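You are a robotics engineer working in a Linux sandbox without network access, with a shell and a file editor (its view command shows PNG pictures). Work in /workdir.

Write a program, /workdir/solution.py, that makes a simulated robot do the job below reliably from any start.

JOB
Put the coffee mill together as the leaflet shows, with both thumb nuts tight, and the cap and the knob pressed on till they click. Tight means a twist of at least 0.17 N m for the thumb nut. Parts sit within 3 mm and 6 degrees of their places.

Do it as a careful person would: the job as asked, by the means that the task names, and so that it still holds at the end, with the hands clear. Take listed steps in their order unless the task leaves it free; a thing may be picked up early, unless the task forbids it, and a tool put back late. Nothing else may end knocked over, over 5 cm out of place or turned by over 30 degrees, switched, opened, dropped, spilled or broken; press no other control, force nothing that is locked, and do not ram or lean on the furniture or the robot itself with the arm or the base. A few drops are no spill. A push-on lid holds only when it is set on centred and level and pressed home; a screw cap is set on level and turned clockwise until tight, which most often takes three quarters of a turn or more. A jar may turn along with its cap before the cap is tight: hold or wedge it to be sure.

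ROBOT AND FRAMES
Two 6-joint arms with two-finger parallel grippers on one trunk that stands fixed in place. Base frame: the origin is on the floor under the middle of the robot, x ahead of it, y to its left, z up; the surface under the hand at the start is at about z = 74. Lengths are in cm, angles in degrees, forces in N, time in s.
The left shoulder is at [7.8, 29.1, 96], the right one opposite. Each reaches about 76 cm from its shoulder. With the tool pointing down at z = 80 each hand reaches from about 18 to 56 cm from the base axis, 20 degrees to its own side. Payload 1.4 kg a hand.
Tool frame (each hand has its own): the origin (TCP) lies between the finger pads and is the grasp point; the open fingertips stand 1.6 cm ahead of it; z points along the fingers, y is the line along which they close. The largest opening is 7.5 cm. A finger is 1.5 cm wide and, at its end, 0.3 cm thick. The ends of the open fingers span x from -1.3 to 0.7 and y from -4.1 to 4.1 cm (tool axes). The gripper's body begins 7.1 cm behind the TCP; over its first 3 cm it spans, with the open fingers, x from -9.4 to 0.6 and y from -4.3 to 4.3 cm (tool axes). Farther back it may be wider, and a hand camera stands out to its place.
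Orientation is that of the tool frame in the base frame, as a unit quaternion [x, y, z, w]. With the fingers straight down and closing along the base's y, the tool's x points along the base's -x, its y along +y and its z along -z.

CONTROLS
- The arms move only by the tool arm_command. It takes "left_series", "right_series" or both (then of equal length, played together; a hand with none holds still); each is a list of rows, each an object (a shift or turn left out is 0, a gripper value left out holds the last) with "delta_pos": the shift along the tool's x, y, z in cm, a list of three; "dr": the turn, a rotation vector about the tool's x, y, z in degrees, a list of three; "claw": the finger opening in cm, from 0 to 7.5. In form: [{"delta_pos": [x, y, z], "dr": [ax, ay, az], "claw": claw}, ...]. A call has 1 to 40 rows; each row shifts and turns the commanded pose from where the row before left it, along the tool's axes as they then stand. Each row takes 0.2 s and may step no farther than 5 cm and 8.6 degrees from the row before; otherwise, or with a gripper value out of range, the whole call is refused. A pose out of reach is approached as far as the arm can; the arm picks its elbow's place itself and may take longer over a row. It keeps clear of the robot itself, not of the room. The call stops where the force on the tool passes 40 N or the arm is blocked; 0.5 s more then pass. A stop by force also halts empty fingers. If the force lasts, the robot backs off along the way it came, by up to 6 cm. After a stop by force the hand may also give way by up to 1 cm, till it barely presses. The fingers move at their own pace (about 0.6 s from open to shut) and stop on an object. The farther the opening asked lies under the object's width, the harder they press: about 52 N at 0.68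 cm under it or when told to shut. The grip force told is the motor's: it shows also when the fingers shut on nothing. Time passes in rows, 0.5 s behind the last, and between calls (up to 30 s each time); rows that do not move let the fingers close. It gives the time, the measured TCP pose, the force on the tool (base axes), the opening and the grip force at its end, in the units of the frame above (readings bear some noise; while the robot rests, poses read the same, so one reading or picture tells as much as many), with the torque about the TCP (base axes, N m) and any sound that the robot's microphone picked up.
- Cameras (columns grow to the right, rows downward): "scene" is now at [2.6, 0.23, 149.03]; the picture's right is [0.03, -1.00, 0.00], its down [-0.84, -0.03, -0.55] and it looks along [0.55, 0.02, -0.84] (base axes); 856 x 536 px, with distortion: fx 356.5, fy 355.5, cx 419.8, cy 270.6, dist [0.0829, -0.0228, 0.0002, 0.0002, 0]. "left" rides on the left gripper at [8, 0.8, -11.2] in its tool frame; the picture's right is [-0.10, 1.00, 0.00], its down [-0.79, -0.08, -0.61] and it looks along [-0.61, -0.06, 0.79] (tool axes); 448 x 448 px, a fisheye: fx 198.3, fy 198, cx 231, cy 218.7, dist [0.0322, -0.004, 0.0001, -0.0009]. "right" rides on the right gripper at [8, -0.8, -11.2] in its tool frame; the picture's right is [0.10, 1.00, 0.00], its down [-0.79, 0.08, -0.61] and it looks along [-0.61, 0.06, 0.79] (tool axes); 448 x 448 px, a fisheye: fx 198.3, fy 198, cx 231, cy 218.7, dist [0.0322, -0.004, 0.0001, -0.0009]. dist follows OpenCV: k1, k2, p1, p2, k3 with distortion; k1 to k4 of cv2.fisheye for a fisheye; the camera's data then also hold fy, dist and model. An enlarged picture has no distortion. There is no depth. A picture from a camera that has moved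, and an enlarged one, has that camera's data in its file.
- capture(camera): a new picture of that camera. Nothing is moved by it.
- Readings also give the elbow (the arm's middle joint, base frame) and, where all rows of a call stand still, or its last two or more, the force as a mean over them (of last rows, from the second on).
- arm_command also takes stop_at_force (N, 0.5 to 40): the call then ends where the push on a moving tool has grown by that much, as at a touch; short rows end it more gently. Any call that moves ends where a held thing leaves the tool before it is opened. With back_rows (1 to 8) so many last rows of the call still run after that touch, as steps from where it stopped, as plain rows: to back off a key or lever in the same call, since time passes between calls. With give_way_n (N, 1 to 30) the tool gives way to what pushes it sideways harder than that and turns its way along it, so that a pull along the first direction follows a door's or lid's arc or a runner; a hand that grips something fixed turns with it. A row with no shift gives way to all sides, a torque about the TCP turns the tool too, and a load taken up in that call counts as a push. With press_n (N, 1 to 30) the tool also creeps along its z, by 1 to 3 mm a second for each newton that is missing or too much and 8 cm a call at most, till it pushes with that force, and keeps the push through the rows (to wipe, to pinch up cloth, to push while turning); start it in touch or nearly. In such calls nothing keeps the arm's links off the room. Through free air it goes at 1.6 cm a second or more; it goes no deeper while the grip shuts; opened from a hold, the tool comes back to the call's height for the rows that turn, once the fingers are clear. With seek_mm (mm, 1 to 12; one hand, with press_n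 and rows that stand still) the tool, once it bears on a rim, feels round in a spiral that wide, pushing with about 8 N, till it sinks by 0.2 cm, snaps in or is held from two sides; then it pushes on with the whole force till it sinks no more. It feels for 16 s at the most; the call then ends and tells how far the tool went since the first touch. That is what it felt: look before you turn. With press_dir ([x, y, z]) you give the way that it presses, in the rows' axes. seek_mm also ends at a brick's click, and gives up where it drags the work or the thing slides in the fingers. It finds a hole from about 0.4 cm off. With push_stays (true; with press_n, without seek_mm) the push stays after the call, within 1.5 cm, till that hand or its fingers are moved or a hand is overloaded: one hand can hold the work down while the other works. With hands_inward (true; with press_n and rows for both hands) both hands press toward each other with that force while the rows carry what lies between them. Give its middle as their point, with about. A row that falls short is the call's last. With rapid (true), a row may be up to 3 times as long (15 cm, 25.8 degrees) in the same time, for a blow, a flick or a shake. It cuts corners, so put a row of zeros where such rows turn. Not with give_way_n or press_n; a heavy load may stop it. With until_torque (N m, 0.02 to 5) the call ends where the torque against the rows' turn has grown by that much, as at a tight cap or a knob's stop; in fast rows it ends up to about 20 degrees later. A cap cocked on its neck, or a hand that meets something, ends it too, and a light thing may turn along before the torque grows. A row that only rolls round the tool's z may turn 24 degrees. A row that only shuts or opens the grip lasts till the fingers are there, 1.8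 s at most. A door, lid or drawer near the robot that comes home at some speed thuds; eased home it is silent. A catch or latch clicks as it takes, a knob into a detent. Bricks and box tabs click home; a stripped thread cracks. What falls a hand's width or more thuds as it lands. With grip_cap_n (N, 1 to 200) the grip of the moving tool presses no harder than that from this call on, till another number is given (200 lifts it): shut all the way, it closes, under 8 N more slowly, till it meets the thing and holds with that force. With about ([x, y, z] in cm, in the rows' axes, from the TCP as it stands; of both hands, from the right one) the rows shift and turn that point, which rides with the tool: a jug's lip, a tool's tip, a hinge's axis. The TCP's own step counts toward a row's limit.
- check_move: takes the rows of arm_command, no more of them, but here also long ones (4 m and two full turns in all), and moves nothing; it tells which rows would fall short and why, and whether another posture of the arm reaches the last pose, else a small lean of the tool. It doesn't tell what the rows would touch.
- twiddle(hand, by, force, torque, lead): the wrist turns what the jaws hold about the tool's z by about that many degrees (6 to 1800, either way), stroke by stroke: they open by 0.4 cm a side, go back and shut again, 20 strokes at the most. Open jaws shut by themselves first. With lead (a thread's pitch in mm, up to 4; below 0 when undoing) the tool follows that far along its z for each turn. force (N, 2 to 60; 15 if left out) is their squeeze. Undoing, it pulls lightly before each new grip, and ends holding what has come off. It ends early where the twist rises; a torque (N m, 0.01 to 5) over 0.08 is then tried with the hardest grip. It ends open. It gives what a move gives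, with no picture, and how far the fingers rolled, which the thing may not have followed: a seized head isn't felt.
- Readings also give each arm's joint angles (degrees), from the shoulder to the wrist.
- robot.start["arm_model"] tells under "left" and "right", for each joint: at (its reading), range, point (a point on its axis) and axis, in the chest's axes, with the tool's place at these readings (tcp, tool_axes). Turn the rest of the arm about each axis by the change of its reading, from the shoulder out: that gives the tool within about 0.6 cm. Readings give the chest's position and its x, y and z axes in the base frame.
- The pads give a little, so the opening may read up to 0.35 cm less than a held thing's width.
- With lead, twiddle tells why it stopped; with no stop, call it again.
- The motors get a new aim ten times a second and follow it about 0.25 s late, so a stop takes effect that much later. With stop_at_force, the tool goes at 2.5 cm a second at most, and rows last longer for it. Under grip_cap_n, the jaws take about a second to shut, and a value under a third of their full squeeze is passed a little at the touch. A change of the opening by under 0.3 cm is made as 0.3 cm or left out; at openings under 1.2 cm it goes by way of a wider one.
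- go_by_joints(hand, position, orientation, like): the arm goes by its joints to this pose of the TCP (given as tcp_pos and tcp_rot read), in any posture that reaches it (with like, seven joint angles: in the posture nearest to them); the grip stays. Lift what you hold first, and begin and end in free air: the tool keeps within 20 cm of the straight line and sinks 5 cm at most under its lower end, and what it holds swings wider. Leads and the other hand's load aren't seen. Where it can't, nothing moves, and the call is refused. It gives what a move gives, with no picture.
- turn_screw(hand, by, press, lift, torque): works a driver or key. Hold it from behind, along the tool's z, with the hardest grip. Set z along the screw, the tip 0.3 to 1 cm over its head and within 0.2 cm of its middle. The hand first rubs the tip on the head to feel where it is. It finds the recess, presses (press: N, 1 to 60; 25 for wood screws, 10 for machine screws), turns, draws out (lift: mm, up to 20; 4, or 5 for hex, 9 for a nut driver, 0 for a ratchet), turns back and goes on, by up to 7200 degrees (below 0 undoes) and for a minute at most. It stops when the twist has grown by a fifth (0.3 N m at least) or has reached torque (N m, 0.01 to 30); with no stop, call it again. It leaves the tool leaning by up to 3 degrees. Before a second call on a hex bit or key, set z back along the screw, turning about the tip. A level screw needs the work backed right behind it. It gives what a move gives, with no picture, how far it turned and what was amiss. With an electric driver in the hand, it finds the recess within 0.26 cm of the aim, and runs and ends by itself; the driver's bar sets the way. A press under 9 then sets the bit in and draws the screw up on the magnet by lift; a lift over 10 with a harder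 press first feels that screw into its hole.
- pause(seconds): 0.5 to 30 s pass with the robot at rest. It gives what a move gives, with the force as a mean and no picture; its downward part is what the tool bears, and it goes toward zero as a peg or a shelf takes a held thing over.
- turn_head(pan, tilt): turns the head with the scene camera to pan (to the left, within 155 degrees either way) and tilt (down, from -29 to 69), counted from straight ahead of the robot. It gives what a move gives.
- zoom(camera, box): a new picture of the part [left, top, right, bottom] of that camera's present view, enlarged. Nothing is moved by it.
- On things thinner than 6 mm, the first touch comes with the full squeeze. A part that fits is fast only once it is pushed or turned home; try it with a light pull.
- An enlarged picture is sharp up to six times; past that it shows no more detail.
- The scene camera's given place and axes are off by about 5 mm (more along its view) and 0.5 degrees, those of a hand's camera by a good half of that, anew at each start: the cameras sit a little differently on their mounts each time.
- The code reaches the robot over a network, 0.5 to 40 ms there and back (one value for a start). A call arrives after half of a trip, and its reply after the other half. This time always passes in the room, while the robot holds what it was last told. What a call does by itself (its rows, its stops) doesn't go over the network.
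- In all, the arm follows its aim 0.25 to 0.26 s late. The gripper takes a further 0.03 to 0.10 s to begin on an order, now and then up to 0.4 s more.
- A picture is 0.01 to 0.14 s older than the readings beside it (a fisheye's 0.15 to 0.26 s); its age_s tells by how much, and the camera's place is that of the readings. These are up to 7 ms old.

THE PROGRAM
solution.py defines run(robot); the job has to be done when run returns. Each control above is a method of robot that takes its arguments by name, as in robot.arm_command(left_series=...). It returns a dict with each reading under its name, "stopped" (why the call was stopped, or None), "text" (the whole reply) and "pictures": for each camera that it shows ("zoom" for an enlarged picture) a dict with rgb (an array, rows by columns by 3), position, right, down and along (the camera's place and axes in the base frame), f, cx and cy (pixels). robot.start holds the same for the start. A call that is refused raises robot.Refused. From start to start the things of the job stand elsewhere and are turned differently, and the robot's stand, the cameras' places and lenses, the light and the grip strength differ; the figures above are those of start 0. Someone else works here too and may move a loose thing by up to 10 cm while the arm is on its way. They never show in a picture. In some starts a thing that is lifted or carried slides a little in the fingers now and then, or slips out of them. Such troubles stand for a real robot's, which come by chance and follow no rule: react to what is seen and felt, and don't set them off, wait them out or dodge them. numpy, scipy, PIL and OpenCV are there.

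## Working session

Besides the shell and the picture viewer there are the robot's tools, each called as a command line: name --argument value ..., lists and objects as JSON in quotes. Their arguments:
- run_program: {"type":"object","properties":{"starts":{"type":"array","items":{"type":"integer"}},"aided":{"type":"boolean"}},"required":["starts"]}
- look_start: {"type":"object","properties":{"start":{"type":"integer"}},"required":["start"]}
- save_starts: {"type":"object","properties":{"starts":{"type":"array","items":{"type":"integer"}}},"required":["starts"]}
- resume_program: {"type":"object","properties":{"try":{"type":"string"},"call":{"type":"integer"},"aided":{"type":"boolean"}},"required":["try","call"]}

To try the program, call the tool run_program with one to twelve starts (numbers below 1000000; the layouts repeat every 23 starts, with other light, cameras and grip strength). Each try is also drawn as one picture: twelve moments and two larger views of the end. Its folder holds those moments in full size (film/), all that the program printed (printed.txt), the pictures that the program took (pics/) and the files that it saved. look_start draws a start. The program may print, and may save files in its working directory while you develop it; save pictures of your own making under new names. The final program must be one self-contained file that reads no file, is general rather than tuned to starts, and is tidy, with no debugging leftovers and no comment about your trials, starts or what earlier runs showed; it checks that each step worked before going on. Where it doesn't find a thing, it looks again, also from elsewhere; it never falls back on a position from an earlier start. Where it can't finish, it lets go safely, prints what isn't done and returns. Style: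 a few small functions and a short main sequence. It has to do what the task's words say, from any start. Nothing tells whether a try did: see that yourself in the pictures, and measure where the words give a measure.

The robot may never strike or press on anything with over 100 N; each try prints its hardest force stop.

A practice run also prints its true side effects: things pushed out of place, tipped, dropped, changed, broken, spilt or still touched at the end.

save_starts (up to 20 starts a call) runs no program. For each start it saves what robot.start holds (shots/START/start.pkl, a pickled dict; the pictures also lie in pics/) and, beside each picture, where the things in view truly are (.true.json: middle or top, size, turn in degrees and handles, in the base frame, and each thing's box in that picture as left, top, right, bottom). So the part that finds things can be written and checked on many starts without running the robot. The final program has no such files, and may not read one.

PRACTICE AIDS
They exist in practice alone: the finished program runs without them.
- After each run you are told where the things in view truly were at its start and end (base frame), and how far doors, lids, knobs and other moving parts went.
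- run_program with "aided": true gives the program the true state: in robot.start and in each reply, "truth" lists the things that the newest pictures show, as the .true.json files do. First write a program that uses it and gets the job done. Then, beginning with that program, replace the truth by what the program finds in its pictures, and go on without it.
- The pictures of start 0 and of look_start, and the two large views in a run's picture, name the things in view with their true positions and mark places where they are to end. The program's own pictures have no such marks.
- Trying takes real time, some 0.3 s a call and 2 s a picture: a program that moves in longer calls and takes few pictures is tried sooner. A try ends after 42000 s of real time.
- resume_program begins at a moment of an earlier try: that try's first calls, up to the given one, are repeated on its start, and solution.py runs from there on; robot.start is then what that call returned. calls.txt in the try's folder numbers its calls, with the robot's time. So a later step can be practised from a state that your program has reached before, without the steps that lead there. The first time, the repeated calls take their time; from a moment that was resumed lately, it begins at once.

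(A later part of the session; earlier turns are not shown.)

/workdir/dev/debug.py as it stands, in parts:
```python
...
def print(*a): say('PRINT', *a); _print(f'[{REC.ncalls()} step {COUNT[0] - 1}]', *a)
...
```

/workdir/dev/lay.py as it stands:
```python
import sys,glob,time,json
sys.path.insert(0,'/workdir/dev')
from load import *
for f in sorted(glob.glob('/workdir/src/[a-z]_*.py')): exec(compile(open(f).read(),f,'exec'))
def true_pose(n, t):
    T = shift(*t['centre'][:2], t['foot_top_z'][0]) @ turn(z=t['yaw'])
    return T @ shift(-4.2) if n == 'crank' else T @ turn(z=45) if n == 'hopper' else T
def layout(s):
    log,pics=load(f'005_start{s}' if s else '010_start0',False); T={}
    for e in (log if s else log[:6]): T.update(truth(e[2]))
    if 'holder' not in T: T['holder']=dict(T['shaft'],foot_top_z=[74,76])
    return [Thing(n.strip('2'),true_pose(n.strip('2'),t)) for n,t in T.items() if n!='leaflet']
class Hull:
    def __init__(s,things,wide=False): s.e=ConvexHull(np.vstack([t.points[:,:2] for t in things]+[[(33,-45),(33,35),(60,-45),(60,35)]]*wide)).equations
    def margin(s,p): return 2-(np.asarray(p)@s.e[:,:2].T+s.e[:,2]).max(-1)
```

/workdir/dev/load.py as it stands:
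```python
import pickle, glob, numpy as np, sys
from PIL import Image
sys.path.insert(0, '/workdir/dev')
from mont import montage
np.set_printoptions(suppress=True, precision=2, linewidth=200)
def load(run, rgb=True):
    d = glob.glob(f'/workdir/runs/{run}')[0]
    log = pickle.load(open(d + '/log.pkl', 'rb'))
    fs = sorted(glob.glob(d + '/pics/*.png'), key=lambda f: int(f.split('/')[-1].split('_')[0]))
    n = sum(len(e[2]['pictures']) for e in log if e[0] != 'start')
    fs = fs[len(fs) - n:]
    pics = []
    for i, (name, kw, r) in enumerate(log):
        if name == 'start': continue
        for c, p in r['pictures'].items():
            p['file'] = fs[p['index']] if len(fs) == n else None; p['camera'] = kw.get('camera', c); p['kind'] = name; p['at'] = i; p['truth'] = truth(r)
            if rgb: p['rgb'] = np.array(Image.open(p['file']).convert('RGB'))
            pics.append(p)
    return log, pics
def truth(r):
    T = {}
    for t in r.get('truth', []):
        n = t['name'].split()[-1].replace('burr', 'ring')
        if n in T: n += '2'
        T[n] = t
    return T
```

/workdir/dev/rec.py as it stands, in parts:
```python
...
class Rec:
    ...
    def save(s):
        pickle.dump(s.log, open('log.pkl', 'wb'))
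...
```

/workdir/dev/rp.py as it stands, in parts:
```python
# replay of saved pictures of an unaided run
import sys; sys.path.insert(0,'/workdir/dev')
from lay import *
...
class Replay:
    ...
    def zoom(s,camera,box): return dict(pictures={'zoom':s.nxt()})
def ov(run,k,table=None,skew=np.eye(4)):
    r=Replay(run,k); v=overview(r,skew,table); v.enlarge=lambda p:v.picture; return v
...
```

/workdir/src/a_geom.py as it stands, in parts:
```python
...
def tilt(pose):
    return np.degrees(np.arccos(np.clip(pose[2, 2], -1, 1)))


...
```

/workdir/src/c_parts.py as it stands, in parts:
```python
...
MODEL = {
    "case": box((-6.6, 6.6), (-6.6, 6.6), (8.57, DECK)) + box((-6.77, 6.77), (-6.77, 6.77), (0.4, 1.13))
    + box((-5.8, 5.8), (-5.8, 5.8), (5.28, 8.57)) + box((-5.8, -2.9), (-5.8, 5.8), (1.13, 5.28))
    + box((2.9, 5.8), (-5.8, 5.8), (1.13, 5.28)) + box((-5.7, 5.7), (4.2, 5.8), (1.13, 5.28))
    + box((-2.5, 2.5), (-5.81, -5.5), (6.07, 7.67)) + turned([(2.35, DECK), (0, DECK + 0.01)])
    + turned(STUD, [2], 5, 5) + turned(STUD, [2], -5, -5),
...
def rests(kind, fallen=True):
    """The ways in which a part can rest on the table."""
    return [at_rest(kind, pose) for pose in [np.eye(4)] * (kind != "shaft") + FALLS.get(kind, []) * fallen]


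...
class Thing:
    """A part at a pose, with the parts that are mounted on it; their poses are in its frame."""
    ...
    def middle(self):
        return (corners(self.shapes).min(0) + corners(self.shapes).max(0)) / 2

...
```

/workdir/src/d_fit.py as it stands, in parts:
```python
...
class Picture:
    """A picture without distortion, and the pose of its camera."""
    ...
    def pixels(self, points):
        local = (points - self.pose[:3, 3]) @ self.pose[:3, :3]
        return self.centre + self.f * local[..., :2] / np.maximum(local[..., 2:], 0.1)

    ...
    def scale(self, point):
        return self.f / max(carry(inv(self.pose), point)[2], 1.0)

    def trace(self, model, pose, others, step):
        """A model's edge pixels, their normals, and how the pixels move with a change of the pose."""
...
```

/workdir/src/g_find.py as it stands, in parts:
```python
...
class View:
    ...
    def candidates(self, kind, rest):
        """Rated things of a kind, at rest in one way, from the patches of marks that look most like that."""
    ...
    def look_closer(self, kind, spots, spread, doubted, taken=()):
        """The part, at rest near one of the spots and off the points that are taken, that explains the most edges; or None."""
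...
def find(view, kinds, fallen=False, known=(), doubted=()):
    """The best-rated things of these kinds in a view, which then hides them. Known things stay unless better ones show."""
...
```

View /workdir/tmp/a.png

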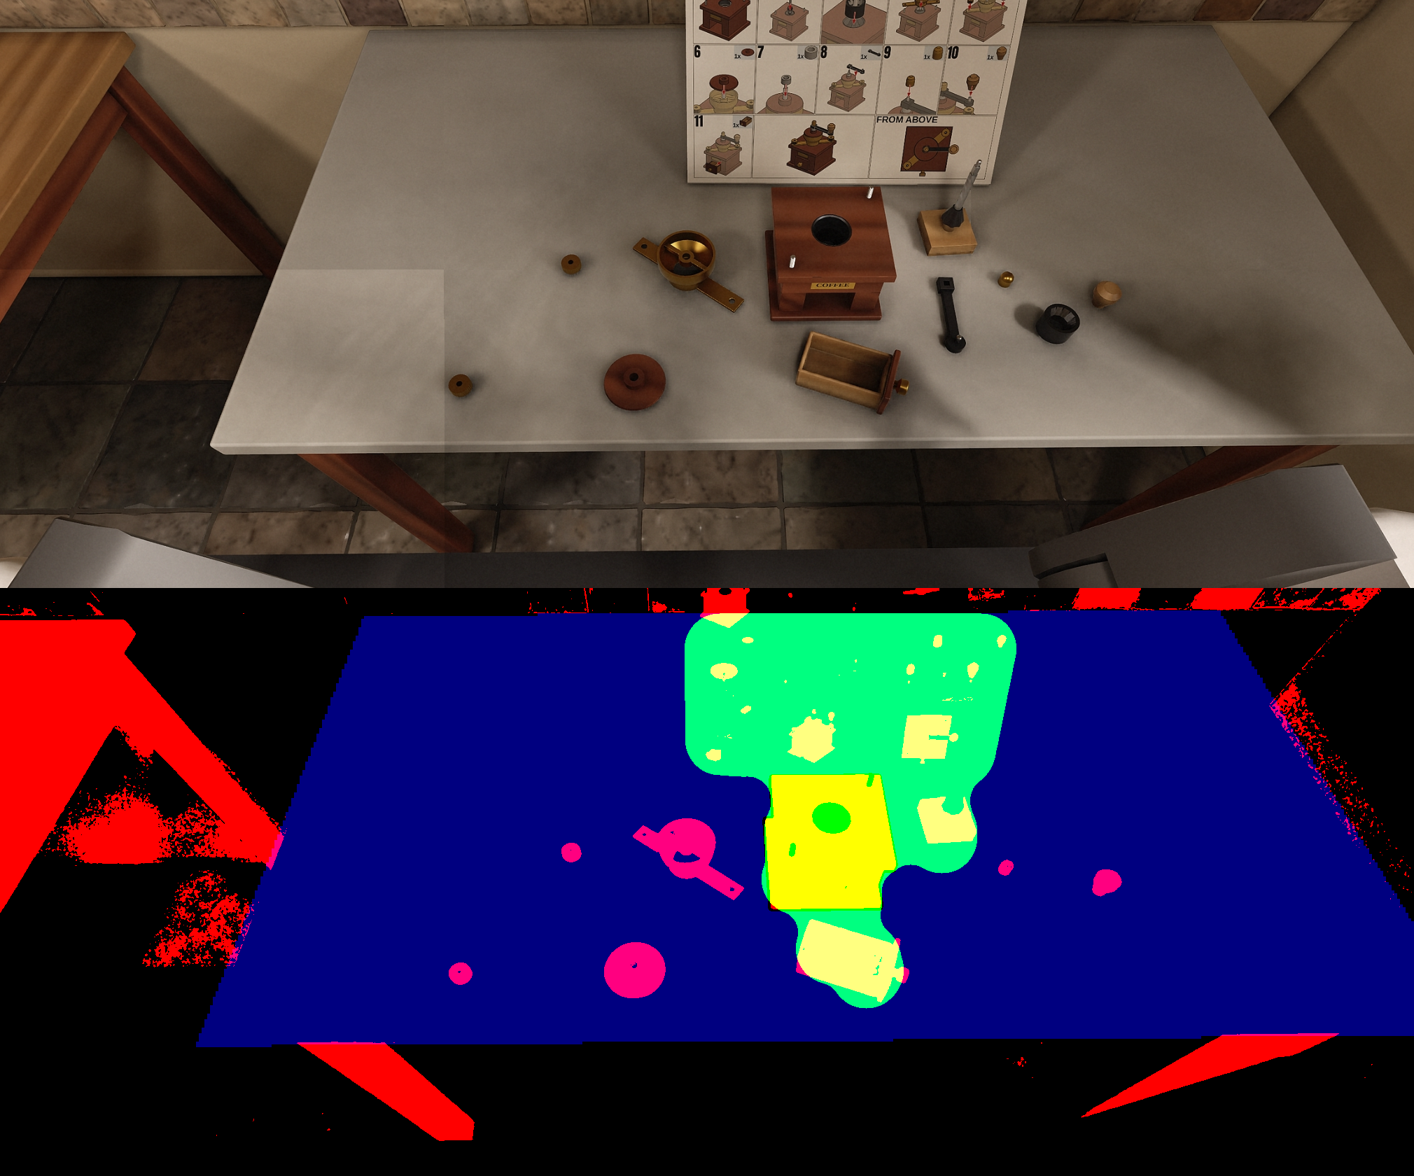

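View /workdir/runs/050_start17/film.png

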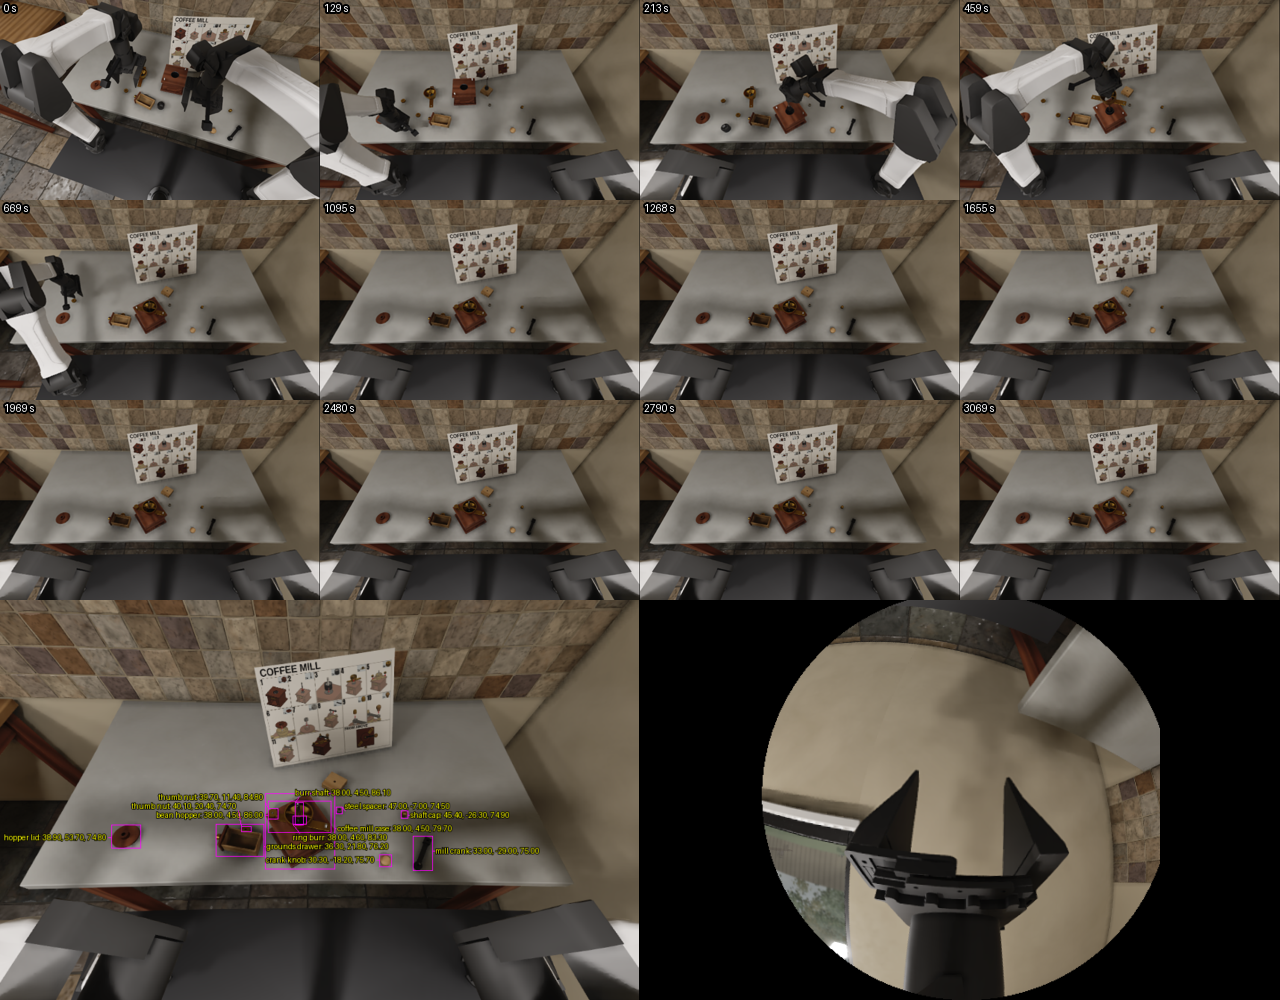

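```bash
cd /workdir; ls runs/050_start17/pics/*.png | xargs -n1 basename | sed -n '/^4[4-9]/p;/^5[0-8]/p' | sed 's/_zoom.png//' | tr '\n' ' '; echo; awk '$1>=425 && $1<=500' runs/050_start17/calls.txt | awk '{printf "%s:%s:%s ", $1,$2,substr($4,1,4)}'; sed -n 150,300p src/i_steps.py
```

```text
440 441 442 445 449 451 454 457 460 463 467 468 471 474 477 480 484 487 490_scene.png 491 492 493 494 495 496 497 498 499 502_scene.png 503 504 505 506 507 508 509 511 512 513 516 517 518 521 525 527 530 533 536 539 542 543 547 550 553 556 559 562 565_scene.png 566 567 568 569 570 571 572 573 574 577_scene.png 578 579 580 581 582 583 584 586 587 588 
425:1115.9:zoom 426:1120.3:arm_ 427:1124.6:arm_ 428:1124.7:zoom 429:1129.0:arm_ 430:1135.1:arm_ 431:1135.1:zoom 432:1141.4:arm_ 433:1147.5:arm_ 434:1147.5:zoom 435:1153.8:arm_ 436:1158.8:arm_ 437:1158.8:zoom 438:1164.0:arm_ 439:1168.9:arm_ 440:1169.0:zoom 441:1174.1:arm_ 442:1175.1:turn 443:1175.2:capt 444:1175.2:zoom 445:1175.2:zoom 446:1175.3:zoom 447:1175.3:zoom 448:1175.4:zoom 449:1175.4:zoom 450:1176.8:zoom 451:1206.8:zoom 452:1236.8:zoom 453:1267.8:turn 454:1267.8:capt 455:1267.8:zoom 456:1267.9:zoom 457:1267.9:zoom 458:1268.0:zoom 459:1268.0:zoom 460:1268.1:zoom 461:1293.5:zoom 462:1302.8:arm_ 463:1302.8:zoom 464:1303.4:zoom 465:1303.5:zoom 466:1309.6:arm_ 467:1316.0:arm_ 468:1316.0:zoom 469:1316.6:zoom 470:1316.8:zoom 471:1323.5:arm_ 472:1330.0:arm_ 473:1330.0:zoom 474:1336.7:arm_ 475:1343.8:arm_ 476:1343.9:zoom 477:1347.9:arm_ 478:1347.9:zoom 479:1354.6:arm_ 480:1360.7:arm_ 481:1360.7:zoom 482:1367.5:arm_ 483:1371.2:arm_ 484:1371.2:zoom 485:1375.7:arm_ 486:1379.4:arm_ 487:1379.5:zoom 488:1383.9:arm_ 489:1389.3:arm_ 490:1389.4:zoom 491:1394.9:arm_ 492:1400.3:arm_ 493:1400.3:zoom 494:1402.1:zoom 495:1411.6:arm_ 496:1415.8:arm_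 497:1415.8:zoom 498:1420.1:arm_ 499:1424.3:arm_ 500:1424.3:zoom     """Pecks at the likeliest spots, one after the other and with more and more twist, till the load sinks in."""
    level, odds, spot = where()[2], np.exp(-0.5 * (norm(SPOTS, axis=1) / 0.13)**2), np.zeros(2)
    for k in range(16):
        for tried in spot, where()[:2]:
            odds *= 1 - 0.5 * np.exp(-0.5 * (norm(SPOTS - tried, axis=1) / 0.08)**2)
        spot, twist = SPOTS[odds.argmax()], most_twist * np.clip(k - 1, 0, 6) / 6
        sweep = [tool(*spot, level, angle * (-1)**k) for angle in np.linspace(0, twist, 3 + int(twist / 4))]
        sweep = [arm.posture(pose, push) for pose in itertools.takewhile(lambda pose: comfort(arm.side, pose) > -2, sweep)]
        up = arm.posture(tool(*where()[:2], level + 0.5))
        down = [arm.posture(tool(*spot, level + height)) for height in np.linspace(0.35, 0, 8)]
        pressed = [arm.posture(tool(*spot, level), push * share) for share in (0.3, 0.6)]
        arm.play([up, up] + shaken(down, 0.9, 0.5) + shaken(pressed + sweep + sweep[::-1], 0.7, 0))
        if where()[2] < level - 0.25:
            return
    raise Trouble(f"the {arm.load.kind} does not go on")


def slide_home(arm, home, axes, seat):
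    """Slides the load down the z of the axes to its home in short steps; where it is held up, it feels for the hole."""
    def tool(x, y, z, twist=0):
        return shift(*axes @ [x, y, z]) @ home @ turn(z=twist) @ inv(arm.load.pose)

    def where():
        return gap(home, arm.pose @ arm.load.pose)[:3] @ axes

    aside = np.zeros(2)
    if seat.step:
        arm.ease(tool(*aside, seat.way))
    for _ in range(25):
        aim = max(where()[2] - min(0.55 + seat.way / 4, 1), -0.15)
        arm.ease(tool(*aside, aim))
        if where()[2] > aim + 0.55:
            feel_for_hole(arm, tool, where, -2 * axes[:, 2], seat.twist)
            aside = where()[:2]
        elif aim < 0:
            return
    raise Trouble(f"the {arm.load.kind} does not go home")


def check_seated(bench, arm, part, tilting=0.5):
    """Looks whether a part sits on the mill where it should, and gives its pose there."""
    for _ in range(3):
        rest = Thing("case", bench.mill.pose, [other for other in bench.mill.parts if other is not part])
        thing = Thing(part.kind, rest.pose @ part.pose)
        seen = arm.see(thing, [0.1, 0.1, 0.1, tilting, tilting, 2], rest.shapes + arm.hand(), corners(thing.shapes)).pose
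        sight = place(seen) - place(arm.pose @ arm.mount)
        aside = norm(np.cross(gap(thing.pose, seen)[:3], sight / norm(sight)))
        if aside < (0.55 if part.kind == "drawer" else 0.35) and tilt(inv(thing.pose) @ seen) < 15:
            return inv(rest.pose) @ seen
        bench.watch_mill(arm)
    raise Trouble(f"the {part.kind} does not sit right")


def look_for(bench, part):
    """Searches for a part that the head does not see: on its seat, all over the table, and on the other things."""
    for side in SHOULDER:
        with contextlib.suppress(Trouble):
            arm = bench.use(side)
            arm.expect(ON_TABLE)
            bench.view_mill(arm)
            check_seated(bench, arm, part)
            return bench.mill.parts.append(part)
    try:
        look_around(bench, [part.kind] * (bench.mill.count(part.kind) + 1))
    except Trouble:
        look_on_top(bench, part.kind)


def see_crank(bench, arm, crank):
    """Looks where the crank's pin is, and turns and tilts the crank on the shaft to suit."""
    pin, hub = carry(check_seated(bench, arm, crank, 2), (PIN, 0, 1.08)), seated("crank").pose
    crank.pose = hub @ turn(z=bearing(pin)) @ turn(y=np.degrees((hub[2, 3] + 1.08 - pin[2]) / PIN))
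    return pin


def put_on(bench, arm):
    """Fits the load to the mill."""
    mill, part, seat = bench.mill, Thing(arm.load.kind, arm.errand), SEATS[arm.load.kind]

    def tool(distance):
        return seat.before(distance) @ part.pose @ inv(arm.load.pose)

    bench.approach(arm, tool(seat.way + 2.5))
    arm.see_load(mill.shapes)
    arm.settle(mill.pose @ tool(seat.way + 1), 0.2)
    arm.see_load(mill.shapes)
    bench.watch_mill(arm)
    if part.kind == "knob":
        part.pose = shift(*see_crank(bench, arm, mill.part("crank")) - place(part.pose)) @ part.pose
    arm.settle(mill.pose @ tool(seat.way + 0.3))
    axes = (mill.pose @ seat.axes)[:3, :3]
    with arm.leaving(1.5 * axes[:, 2]):
        slide_home(arm, mill.pose @ part.pose, axes, seat)
        if part.kind == "hopper":  # its play on the studs is taken up so that the shaft leans away from the crank
            arm.ease(mill.pose @ shift(-0.3) @ tool(0))
        arm.let_go()
    part.pose = shift(z=-seat.drop) @ part.pose
    (see_crank if part.kind == "crank" else check_seated)(bench, arm, part)
    mill.parts.append(part)


def fit(bench, kind):
    """Brings a loose part to its seat, by a stop on the table if one arm cannot do that in one grip."""
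    mill, count = bench.mill, bench.mill.count(kind) + 1
    for arm in bench.arms.values():
        if arm.load and arm.errand is not None:
            return put_on(bench, arm)
    put_back(bench)
    base = mill.part("crank") if kind == "knob" else seated(SEATS[kind].base)
    ways = ways_in(kind, base.pose, open_places(mill, kind))
    for least in ENOUGH, 2, 2, 2:
        if bench.missing([kind] * count):
            look_for(bench, Thing(kind, shift(z=-SEATS[kind].drop) @ ways[0, 0]))
        if mill.count(kind) == count:
            return
        things = [thing for thing in bench.loose if thing.kind == kind]
        for thing in things:
            plan = plan_carry(thing, mill.pose @ ways, bench.points(thing), least)
            if plan:
                side, grip, k = plan
                pick_up(bench, bench.use(side), thing, grip, ways[k, 0])
                return put_on(bench, bench.arms[side])
        if kind == "shaft" and not lying(things[0]):
            set_case(bench)
        else:
            stop_over(bench, things[0], mill.pose)
    raise Trouble(f"no arm can bring the {kind} to its place")


# ---------------------------------------------------------------- making the parts fast

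TIGHT = 0.4  # N m as read, with the wrist's friction in it
WIND_UP = 0.025  # N m for each degree that the hand turns on at a tight nut
NUT_HOME, PITCH = 10.06, 0.1
CLICKS = {"snap", "click"}


def screw_down(arm, nut, stroke, length):
    """Whole strokes while the nut is still high on its stud; then short turns, with a reading of the twist after each."""
    angle, twists, lift = 0, [0], 0.1
    arm.grip(0)
    while twists[-1] < TIGHT and sum(twist > 0.68 * TIGHT for twist in twists[-12:]) < 6:
        if angle >= length:
            arm.follow([stroke(angle)])
            arm.follow([shift(z=lift) @ stroke(max(back, 0)) for back in np.arange(angle, -16, -8)], claw=3.3)
            arm.grip(0)
            angle, lift = 0, np.clip(lift + 0.6 * gap(arm.pose, stroke(0))[2], -0.4, 0.6)
        to_go = (nut.pose[2, 3] - NUT_HOME) / PITCH * 360
        if not 1.9 < arm.width < 2.45 or to_go < -2500:
            raise Trouble("the nut does not follow the fingers")
        step = min(length - angle, max(to_go - 450, (TIGHT - max(*twists[-2:], 0.08)) / WIND_UP, 3))
```

```bash
cd /workdir; cat > tmp/t34.py <<'E'
import sys; sys.path.insert(0,'/workdir/dev')
from rp import *
run='050_start17'; P=np.array([40.1,20.4,74.7]); tiles=[]
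for f in sorted(glob.glob(f'/workdir/runs/{run}/pics/*zoom.png'),key=lambda f:int(os.path.basename(f).split('_')[0])):
    k=int(os.path.basename(f).split('_')[0])
    if not 430<k<565: continue
    d=json.load(open(f[:-3]+'json')); d['rgb']=np.array(Image.open(f).convert('RGB')); p=Picture(d); px=p.pixels(P)
    if (px>0).all() and (px<p.size).all():
        r=p.scale(P)*7; M=np.c_[np.eye(2),-(px-r)]*(130/r)
        im=cv2.warpAffine(p.rgb,M,(260,260),flags=cv2.INTER_CUBIC); cv2.putText(im,f'{k} {p.scale(P):.0f}',(3,15),0,.5,(0,255,0)); tiles.append(im)
print(len(tiles)); tiles=(tiles+[0*tiles[0]]*20)[:20]
Image.fromarray(np.vstack([np.hstack(tiles[i:i+5]) for i in range(0,20,5)])).save('/workdir/tmp/a.png')
E
python tmp/t34.py
```

```text
13
```

View /workdir/tmp/a.png

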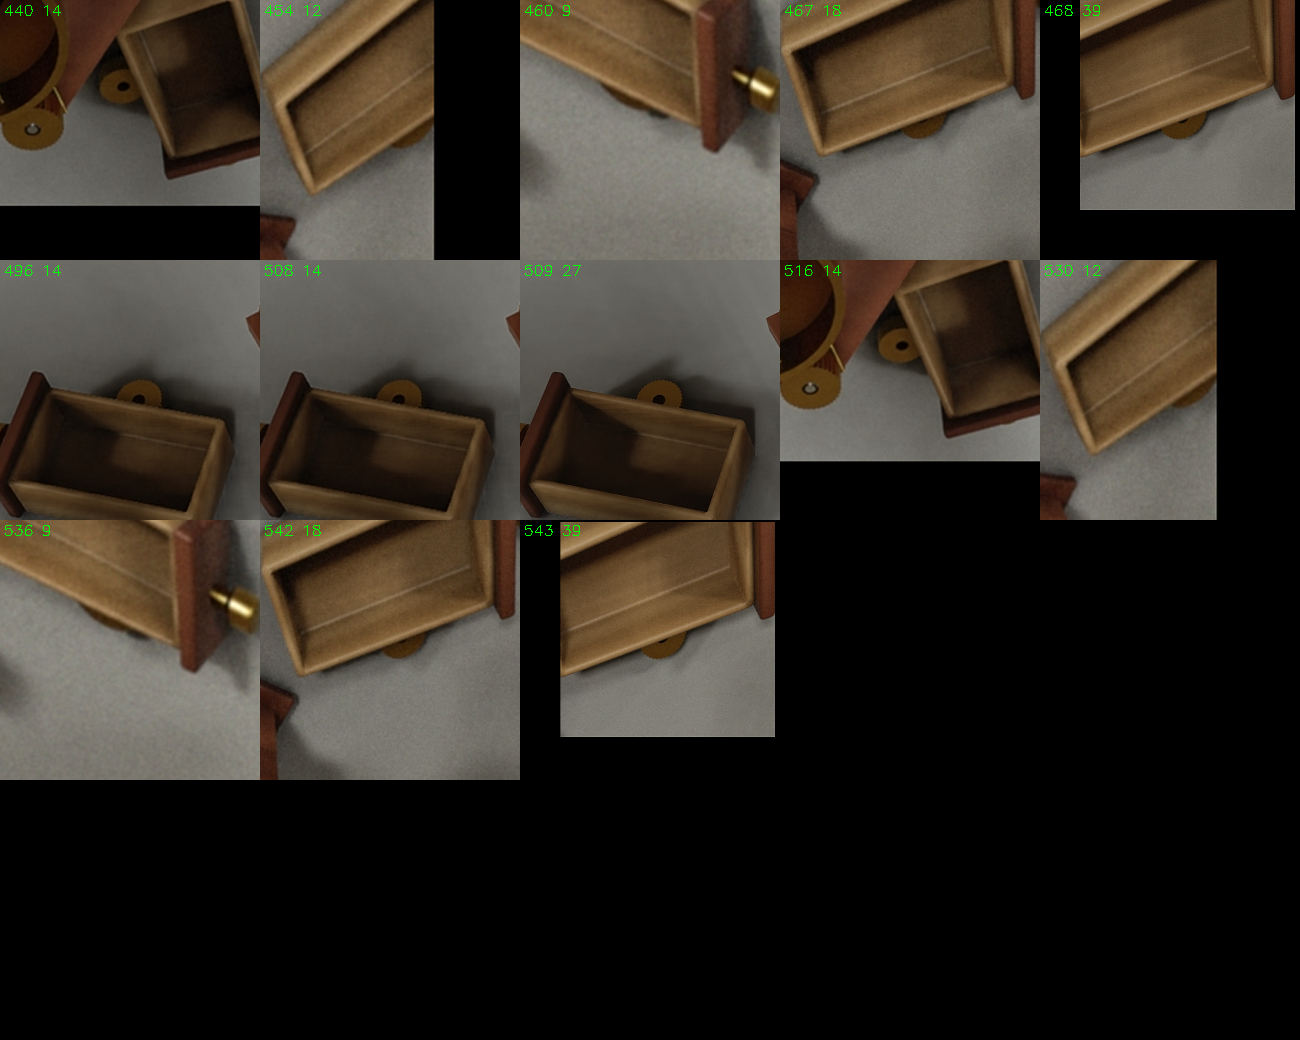

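```bash
cd /workdir; cat > tmp/t35.py <<'E'
import sys; sys.path.insert(0,'/workdir/dev')
from rp import *
import lay
run='050_start17'
def P(k):
    f=glob.glob(f'/workdir/runs/{run}/pics/{k:03d}_*.png')[0]; d=json.load(open(f[:-3]+'json')); d['rgb']=np.array(Image.open(f).convert('RGB')); return Picture(d)
v=ov(run,502)
th=find(v,['case']); th+=find(v,['leaflet'])+find(v,['holder'])+find(v,['drawer','lid'])
print([(t.kind,t.middle.round(1)) for t in th])
for rest in rests('nut')[:2]: print([(round(s,2),t.middle.round(1)) for s,t in v.candidates('nut',rest) if s>.3])
v.enlarge=lambda p:P(509)
S=[]; l0=lay.locate
def l(*a):
    f=l0(*a); S.append(f); return f
lay.locate=l
print(v.look_closer('nut',[(40.6,20.3,74)],.5,[]))
for f in S[::3]: print(round(f.share,2),f.count,len(P(509).trace(MODEL['nut'],f.pose,(),4)[0]),Thing('nut',f.pose).middle.round(1),round(tilt(f.pose)))
E
python tmp/t35.py
```

```text
[('case', array([37.3,  3.8, 79.6])), ('leaflet', array([75.2, -5.3, 86.8])), ('holder', array([56. , -6.8, 75. ])), ('lid', array([37.8, 53. , 74.9])), ('drawer', array([35.4, 20.9, 76.1]))]
[(np.float64(0.45), array([ 29.9, -19.9,  74.7]))]
[(np.float64(0.48), array([ 44.5, -27.2,  75.2])), (np.float64(0.5), array([ 44.4, -26.8,  75.2])), (np.float64(0.34), array([ 44.4, -27.4,  75.2])), (np.float64(0.39), array([ 44.3, -26.9,  75.2])), (np.float64(0.41), array([ 44.6, -27.1,  75.2])), (np.float64(0.44), array([ 44.5, -27.1,  75.2])), (np.float64(0.46), array([39.2, 19.5, 75.2])), (np.float64(0.39), array([39.4, 19.2, 75.2])), (np.float64(0.52), array([39.3, 19.6, 75.2])), (np.float64(0.54), array([39.4, 19.6, 75.2])), (np.float64(0.41), array([39.4, 19.4, 75.2])), (np.float64(0.53), array([39.1, 19.8, 75.2])), (np.float64(0.61), array([39.3, 19.8, 75.2])), (np.float64(0.49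), array([39.2, 19.8, 75.2])), (np.float64(0.44), array([38.9, 19.6, 75.2])), (np.float64(0.6), array([39.2, 19.7, 75.2])), (np.float64(0.32), array([40. , 19.6, 75.2])), (np.float64(0.51), array([39.1, 19.8, 75.2])), (np.float64(0.58), array([39.1, 19.8, 75.2])), (np.float64(0.54), array([39.1, 19.8, 75.2])), (np.float64(0.55), array([39.2, 19.8, 75.2])), (np.float64(0.42), array([39.2, 19.3, 75.2])), (np.float64(0.3), array([40. , 19.4, 75.2])), (np.float64(0.46), array([39.1, 19.7, 75.2])), (np.float64(0.37), array([39.2, 19.1, 75.2])), (np.float64(0.46), array([39.1, 19.8, 75.2])), (np.float64(0.44), array([39.1, 19.5, 75.2])), (np.float64(0.31), array([39.7, 19.4, 75.2])), (np.float64(0.37), array([39.2, 19.5, 75.2]))]
None
0.82 51 103 [39.2 19.7 74.7] 0
0.82 51 103 [39.2 19.7 74.7] 0
0.82 51 103 [39.2 19.7 74.7] 0
0.82 51 103 [39.2 19.7 74.7] 0
0.24 139 139 [40.1 19.5 75.2] 90
0.11 110 139 [39.9 20.3 75.2] 90
0.41 65 114 [39.3 19.7 75.2] 90
0.12 96 120 [40.1 20.3 75.2] 90
0.48 77 150 [39.4 19.8 74.7] 180
0.48 77 150 [39.4 19.8 74.7] 180
0.48 77 150 [39.4 19.8 74.7] 180
0.48 77 150 [39.4 19.8 74.7] 180
0.81 51 103 [39.  19.6 75.1] 1
```

```bash
cd /workdir; sed -n 60,444p src/f_plan.py | grep -n "^def \|^class " ; sed -n '/^def pickable/,/^def plan_slide/p' src/f_plan.py | head -190
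```

```text
1:class Seat:
40:def berth(side, poses):
49:def comfort(side, poses):
58:def comforts(side, ways, kind):
69:def room(side, q, hand, points):
75:def free(side, poses, width, points):
82:def best_way(ways, width, points, least=ENOUGH):
88:def opening(grip):
92:def hover(thing, grip):
97:def plan_carry(thing, ways, points, least=ENOUGH):
113:def pickable(thing, others):
117:def ways_to_lay(thing):
125:def free_spots(thing, others, table):
137:def plan_stopover(thing, ways, others, mill, barred, table):
161:def plan_draw(thing, others, table):
185:def raised(side, q, hand, level):
192:def through(side, postures, pace):
201:def cheapest_path(end, sizes, toll):
217:def route(side, start, goal, hand, points, load, table):
257:def viewpoint(side, target, aside, lean, reach):
270:def seated(kind):
277:def mill_before(kind, site):
282:def open_places(mill, kind):
288:def ways_in(kind, base, places):
295:def clear_of(poses, width, *kinds):
314:def stroke_lengths(side, nut):
320:def workable(site, points, least):
332:def swept(case, spot, thing):
341:def choose_site(case, loose, fixed, table):
363:def nearer(point):
367:def slide_way(start, site):
372:def plan_slide(case, site, points):
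def pickable(thing, others):
    return plan_carry(thing, [[thing.pose]], points_of(others, thing), 1) is not None


def ways_to_lay(thing):
    """How a part may be set down: as it rests now, or tipped so far that it drops onto its next face towards upright."""
    rest = rest_of(thing)
    if not lying(thing) or thing.kind == "shaft":
        return [rest]
    return [rest, at_rest(thing.kind, turn(*rotvec(rest) * (1 - 72 / tilt(rest))))]


def free_spots(thing, others, table):
    """Poses in which a thing could be set down on the table among the others, and the room (cm) around each."""
    lays = np.array(ways_to_lay(thing))
    spots = np.array([standing(x, y, angle) for x in range(26, 62, 3) for y in range(-57, 58, 3)
                      if table.margin([x, y]) > 2 for angle in ROUND[::2]])
    covered = np.unique(np.vstack([carry(lay, SURFACE[thing.kind])[:, :2] for lay in lays]).round(), axis=0)
    covered = (spots[:, :2, :2] @ covered.T + spots[:, :2, 3:]).swapaxes(1, 2)
    gaps = KDTree(points_of(others)[:, :2]).query(covered, distance_upper_bound=6)[0]
    gaps = np.minimum(gaps, table.margin(covered) - 4 * lying(thing)).min(1).clip(0, 6)
    return (spots[gaps > 2, None] @ lays).reshape(-1, 4, 4), gaps[gaps > 2].repeat(len(lays))


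def plan_stopover(thing, ways, others, mill, barred, table):
    """The arm, the grip and a spot in no other part's way, from which a part gets onto a mill in one move or two; or None."""
    def ease_of(spots, ends):
        both = np.array([np.minimum(comforts(side, spots[:, None], thing.kind), comforts(side, ends, thing.kind).max(0))
                         for side in SHOULDER])
        return np.where(both > 0, both.clip(0, 20) - [grip.dislike for grip in GRIPS[thing.kind]], -999).max((0, 2))

    spots, gaps = free_spots(thing, [*others, mill, *barred], table)
    values = 3 * gaps - 0.2 * norm(spots[:, :3, 3] - place(thing.pose), axis=1) + ease_of(spots, [[thing.pose]])
    later = [mill] + [other for other in others if other.kind != "case"]
    waiting = [other for other in later if other.kind in SEATS and pickable(other, later)]
    for _ in range(2):
        totals = values + ease_of(spots, ways)
        order = np.argsort(-totals)[:min(700, np.sum(totals > -500))]
        for spot in spots[order[::len(order) // 100 + 1]]:
            moved = Thing(thing.kind, spot)
            if plan_carry(moved, ways, points_of(later)) and all(pickable(other, [moved, *later]) for other in waiting):
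                plan = plan_carry(thing, [[spot]], points_of(others)) or plan_carry(thing, [[spot]], points_of(others), 1)
                if plan:
                    return *plan[:2], spot
        onward = free_spots(thing, [mill], table)[0]
        ways = onward[np.argsort(-ease_of(onward, ways))[:200:5], None]


def plan_draw(thing, others, table):
    """The arm and the tool poses that draw a part to where a grip gets at it: from behind if it has fallen, else by its top."""
    for aside in sorted(range(-180, 180, 20), key=abs):
        lane = standing(*thing.middle[:2], outward(nearer(thing.middle), thing.middle) + aside)
        own, stops = carry(inv(lane), thing.points), np.array([lane @ shift(-back) for back in range(9)])
        if lying(thing):
            tip = own[np.abs(own[:, 1]) < 1, 0].max() + 0.8, 0, 0.4
            tools = [hand_pose(tip, heading, lean) @ turn(z=roll) for heading in ROUND[::3] for lean in (10, 25, 40) for roll in (0, 90, -90)]
        else:
            tip = 1.9 if thing.kind == "ring" else 0.6, 0, own[norm(own[:, :2], axis=1) < 2, 2].max() + 0.3
            tools = [hand_pose(tip, 0, lean) @ turn(z=roll) for lean in (50, 55, 60, 65) for roll in (90, -90)]
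        track = [Thing(thing.kind, stop @ inv(lane) @ thing.pose) for stop in stops[1:]]
        swept_over = points_of(track)[:, :2]
        if table.margin(swept_over).min() > 1 + 3 * lying(thing) and KDTree(points_of(others)[:, :2]).query(swept_over)[0].min() > 0.45:
            ways = np.array([stops @ tool for tool in tools if not lying(thing) or clearance(fingers(0.3), tool, own) > 0])
            choice = len(ways) and pickable(track[-2], others) and best_way(ways, 0.3, points_of(others), 1)
            if choice:
                return choice[0], ways[choice[1]]
    raise Trouble(f"no arm can pick up the {thing.kind}")


# ---------------------------------------------------------------- ways through free air


def raised(side, q, hand, level):
    """A posture like this one, with the hand's blocks above a level if the arm reaches that high."""
    pose = tool_pose(side, q)
    rise = level - carry(pose, corners(GRIPPER + hand))[:, 2].min()
    return q.clip(LOWEST, HIGHEST) if rise <= 0 else joints(side, shift(z=rise) @ pose).clip(LOWEST + 4, HIGHEST - 4)


def through(side, postures, pace):
    """A smooth row of postures, so many cm apart, that passes close by the given ones."""
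    tips = np.array([place(tool_pose(side, q)) for q in postures])
    ways = np.r_[0, np.cumsum(np.maximum(np.abs(np.diff(postures, axis=0)).max(1) / 2, norm(np.diff(tips, axis=0), axis=1)))]
    stops = np.linspace(0, ways[-1], int(ways[-1] / pace) + 2)
    path = np.pad(np.transpose([np.interp(stops, ways, angles) for angles in np.transpose(postures)]), ((1, 3), (0, 0)), "edge")
    return ndimage.convolve1d(path, [0.3, 0.4, 0.3], 0)


def cheapest_path(end, sizes, toll):
    """The cells of a grid, from its origin to an end, with the least sum of toll times way (A*); or None."""
    queue, done = [(0, 0, [(0, 0, 0)])], set()
    while queue:
        _, cost, path = heapq.heappop(queue)
        if path[-1] == end:
            return path
        if path[-1] not in done:
            done.add(path[-1])
            for step in itertools.product((0, 1), (-1, 0, 1), (-1, 0, 1)):
                cell = tuple(map(sum, zip(path[-1], step)))
                if cell not in done and cell[0] <= end[0] and toll(*cell) < np.inf:
                    total = cost + toll(*cell) * norm(sizes * step)
                    heapq.heappush(queue, (total + 3 * norm(sizes * cell - sizes * end), total, [*path, cell]))


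def route(side, start, goal, hand, points, load, table):
    """Postures from one to another that keep clear by rising or drawing aside. A load goes upright, low and over bare table."""
    def posture(k, aside, rise):
        q, up = np.linspace(start, goal, count + 1)[k], np.linspace(first[2], last[2] - [0, 0, 0, 2 * rises], count + 1)[k]
        pose = tool_pose(side, q)
        righting = bool(load) * np.degrees(np.cross(pose[:3, :3] @ up[:3], [0, 0, 1]))
        way = carry(turn(z=across if load else q[0]), (-3.5 * aside, 0, up[3] + 2 * rise - pose[2, 3]))
        return joints(side, nudged(pose, np.r_[way, righting]))

    @functools.cache
    def toll(k, aside, rise):
        if not (-3 <= aside <= 6 and TABLE < first[2, 3] + 2 * rise < max(first[2, 3], last[2, 3], TABLE + 32) + 4):
            return np.inf
        wanted = posture(k, aside, rise)
        q = wanted.clip(LOWEST + 2, HIGHEST - 2)
        height, free_room = spare(q)
        dislike = height / 3 + norm(q - wanted) + 2 * max(4 - bare(q), 0) if load else max(9 - height, 0) / 2
        return 1 + 4 * (3 - free_room)**2 + dislike if free_room > least else np.inf

    def bare(q):
        below = carry(tool_pose(side, q), carried)[:, :2]
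        return min(covered.query(below, distance_upper_bound=4)[0].min(), table.margin(below.mean(0)) - 2)

    def spare(q):
        pose = tool_pose(side, q)
        height = carry(pose, outermost)[:, 2].min() - TABLE
        return height, min(room(side, q, hand, points), berth(side, pose), height)

    first, last, outermost = tool_pose(side, start), tool_pose(side, goal), corners(hand)
    covered, carried = KDTree(points[:, :2]), load and load.points[::10]
    across = bearing(gap(first, last)) + np.copysign(90, start[0] - goal[0])
    count, rises = len(through(side, np.linspace(start, goal, 8), 3.5)) - 5, round((last[2, 3] - first[2, 3]) / 2)
    least = min(spare(start)[1], spare(goal)[1], 1) - 0.2
    path = cheapest_path((count, 0, rises), np.array([3.5, 3.5, 2]), toll)
    if not path:
        raise Trouble(f"the {side} arm finds no free way")
    between = [posture(*cell).clip(LOWEST + 2, HIGHEST - 2) for cell in path[1:-1]]
    return through(side, [start, *between, goal], 1.5 if load else 3.2)


def viewpoint(side, target, aside, lean, reach):
    """A tool pose high over the table, within a reach of the shoulder, from which the hand's camera sees a point."""
    away, heading = norm(target[:2] - SHOULDER[side][:2]), outward(side, target)
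    swing = np.clip(heading - aside * 0.15, -100, 100)
    tips = carry(standing(*SHOULDER[side][:2], swing),
                 [(out, 0, target[2] - TABLE + 9) for out in np.arange(max(min(reach, away - 6), 30), 15, -2)])
    poses = np.array([hand_pose(tip, heading + aside, lean + more) for more in (0, 10, 20, 30) for tip in tips])
    return poses[np.argmax(comfort(side, poses) > ENOUGH + 4)]


# ---------------------------------------------------------------- choosing where to build the mill


def seated(kind):
    """A part as it is to sit on the case."""
    if kind == "case":
        return Thing(kind, np.eye(4))
    return Thing(kind, seated(SEATS[kind].base).pose @ SEATS[kind].places[0])


def mill_before(kind, site):
    """The mill as it will stand at a site when a part's turn has come."""
    return Thing("case", site, [seated(earlier) for earlier in list(SEATS)[:list(SEATS).index(kind)]])


def open_places(mill, kind):
    """The places for a kind of part that are still empty."""
    taken = [place(part.pose) for part in mill.parts if part.kind == kind]
    return sorted(SEATS[kind].places, key=lambda spot: sum(norm(place(spot) - at) for at in taken))[len(taken):]


def ways_in(kind, base, places):
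    """For each of the places on a base, and each turn: a part's pose when it is home, and before it slides there."""
    seat = SEATS[kind]
    return np.array([[base @ seat.before(distance) @ spot @ turn(z=angle) for distance in (0, seat.way + 1.5)]
                     for spot in places for angle in seat.turns])


def clear_of(poses, width, *kinds):
    """Which of these tool poses, in the case's frame, keep the hand clear of some of the mill's parts."""
    hand, points = fingers(width) + GRIPPER, np.vstack([seated(kind).points for kind in kinds])
    points = points[points[:, 2] > DECK + 1]
    return np.reshape([clearance(hand, pose, points) > 0.6 for pose in poses.reshape(-1, 4, 4)], poses.shape[:-2])


STROKES = np.array([[grip_pose((0, 0, 0.4), -heading, lean) for heading in range(0, 360, 10)] for lean in (20, 10, 30, 0, 40)])
```

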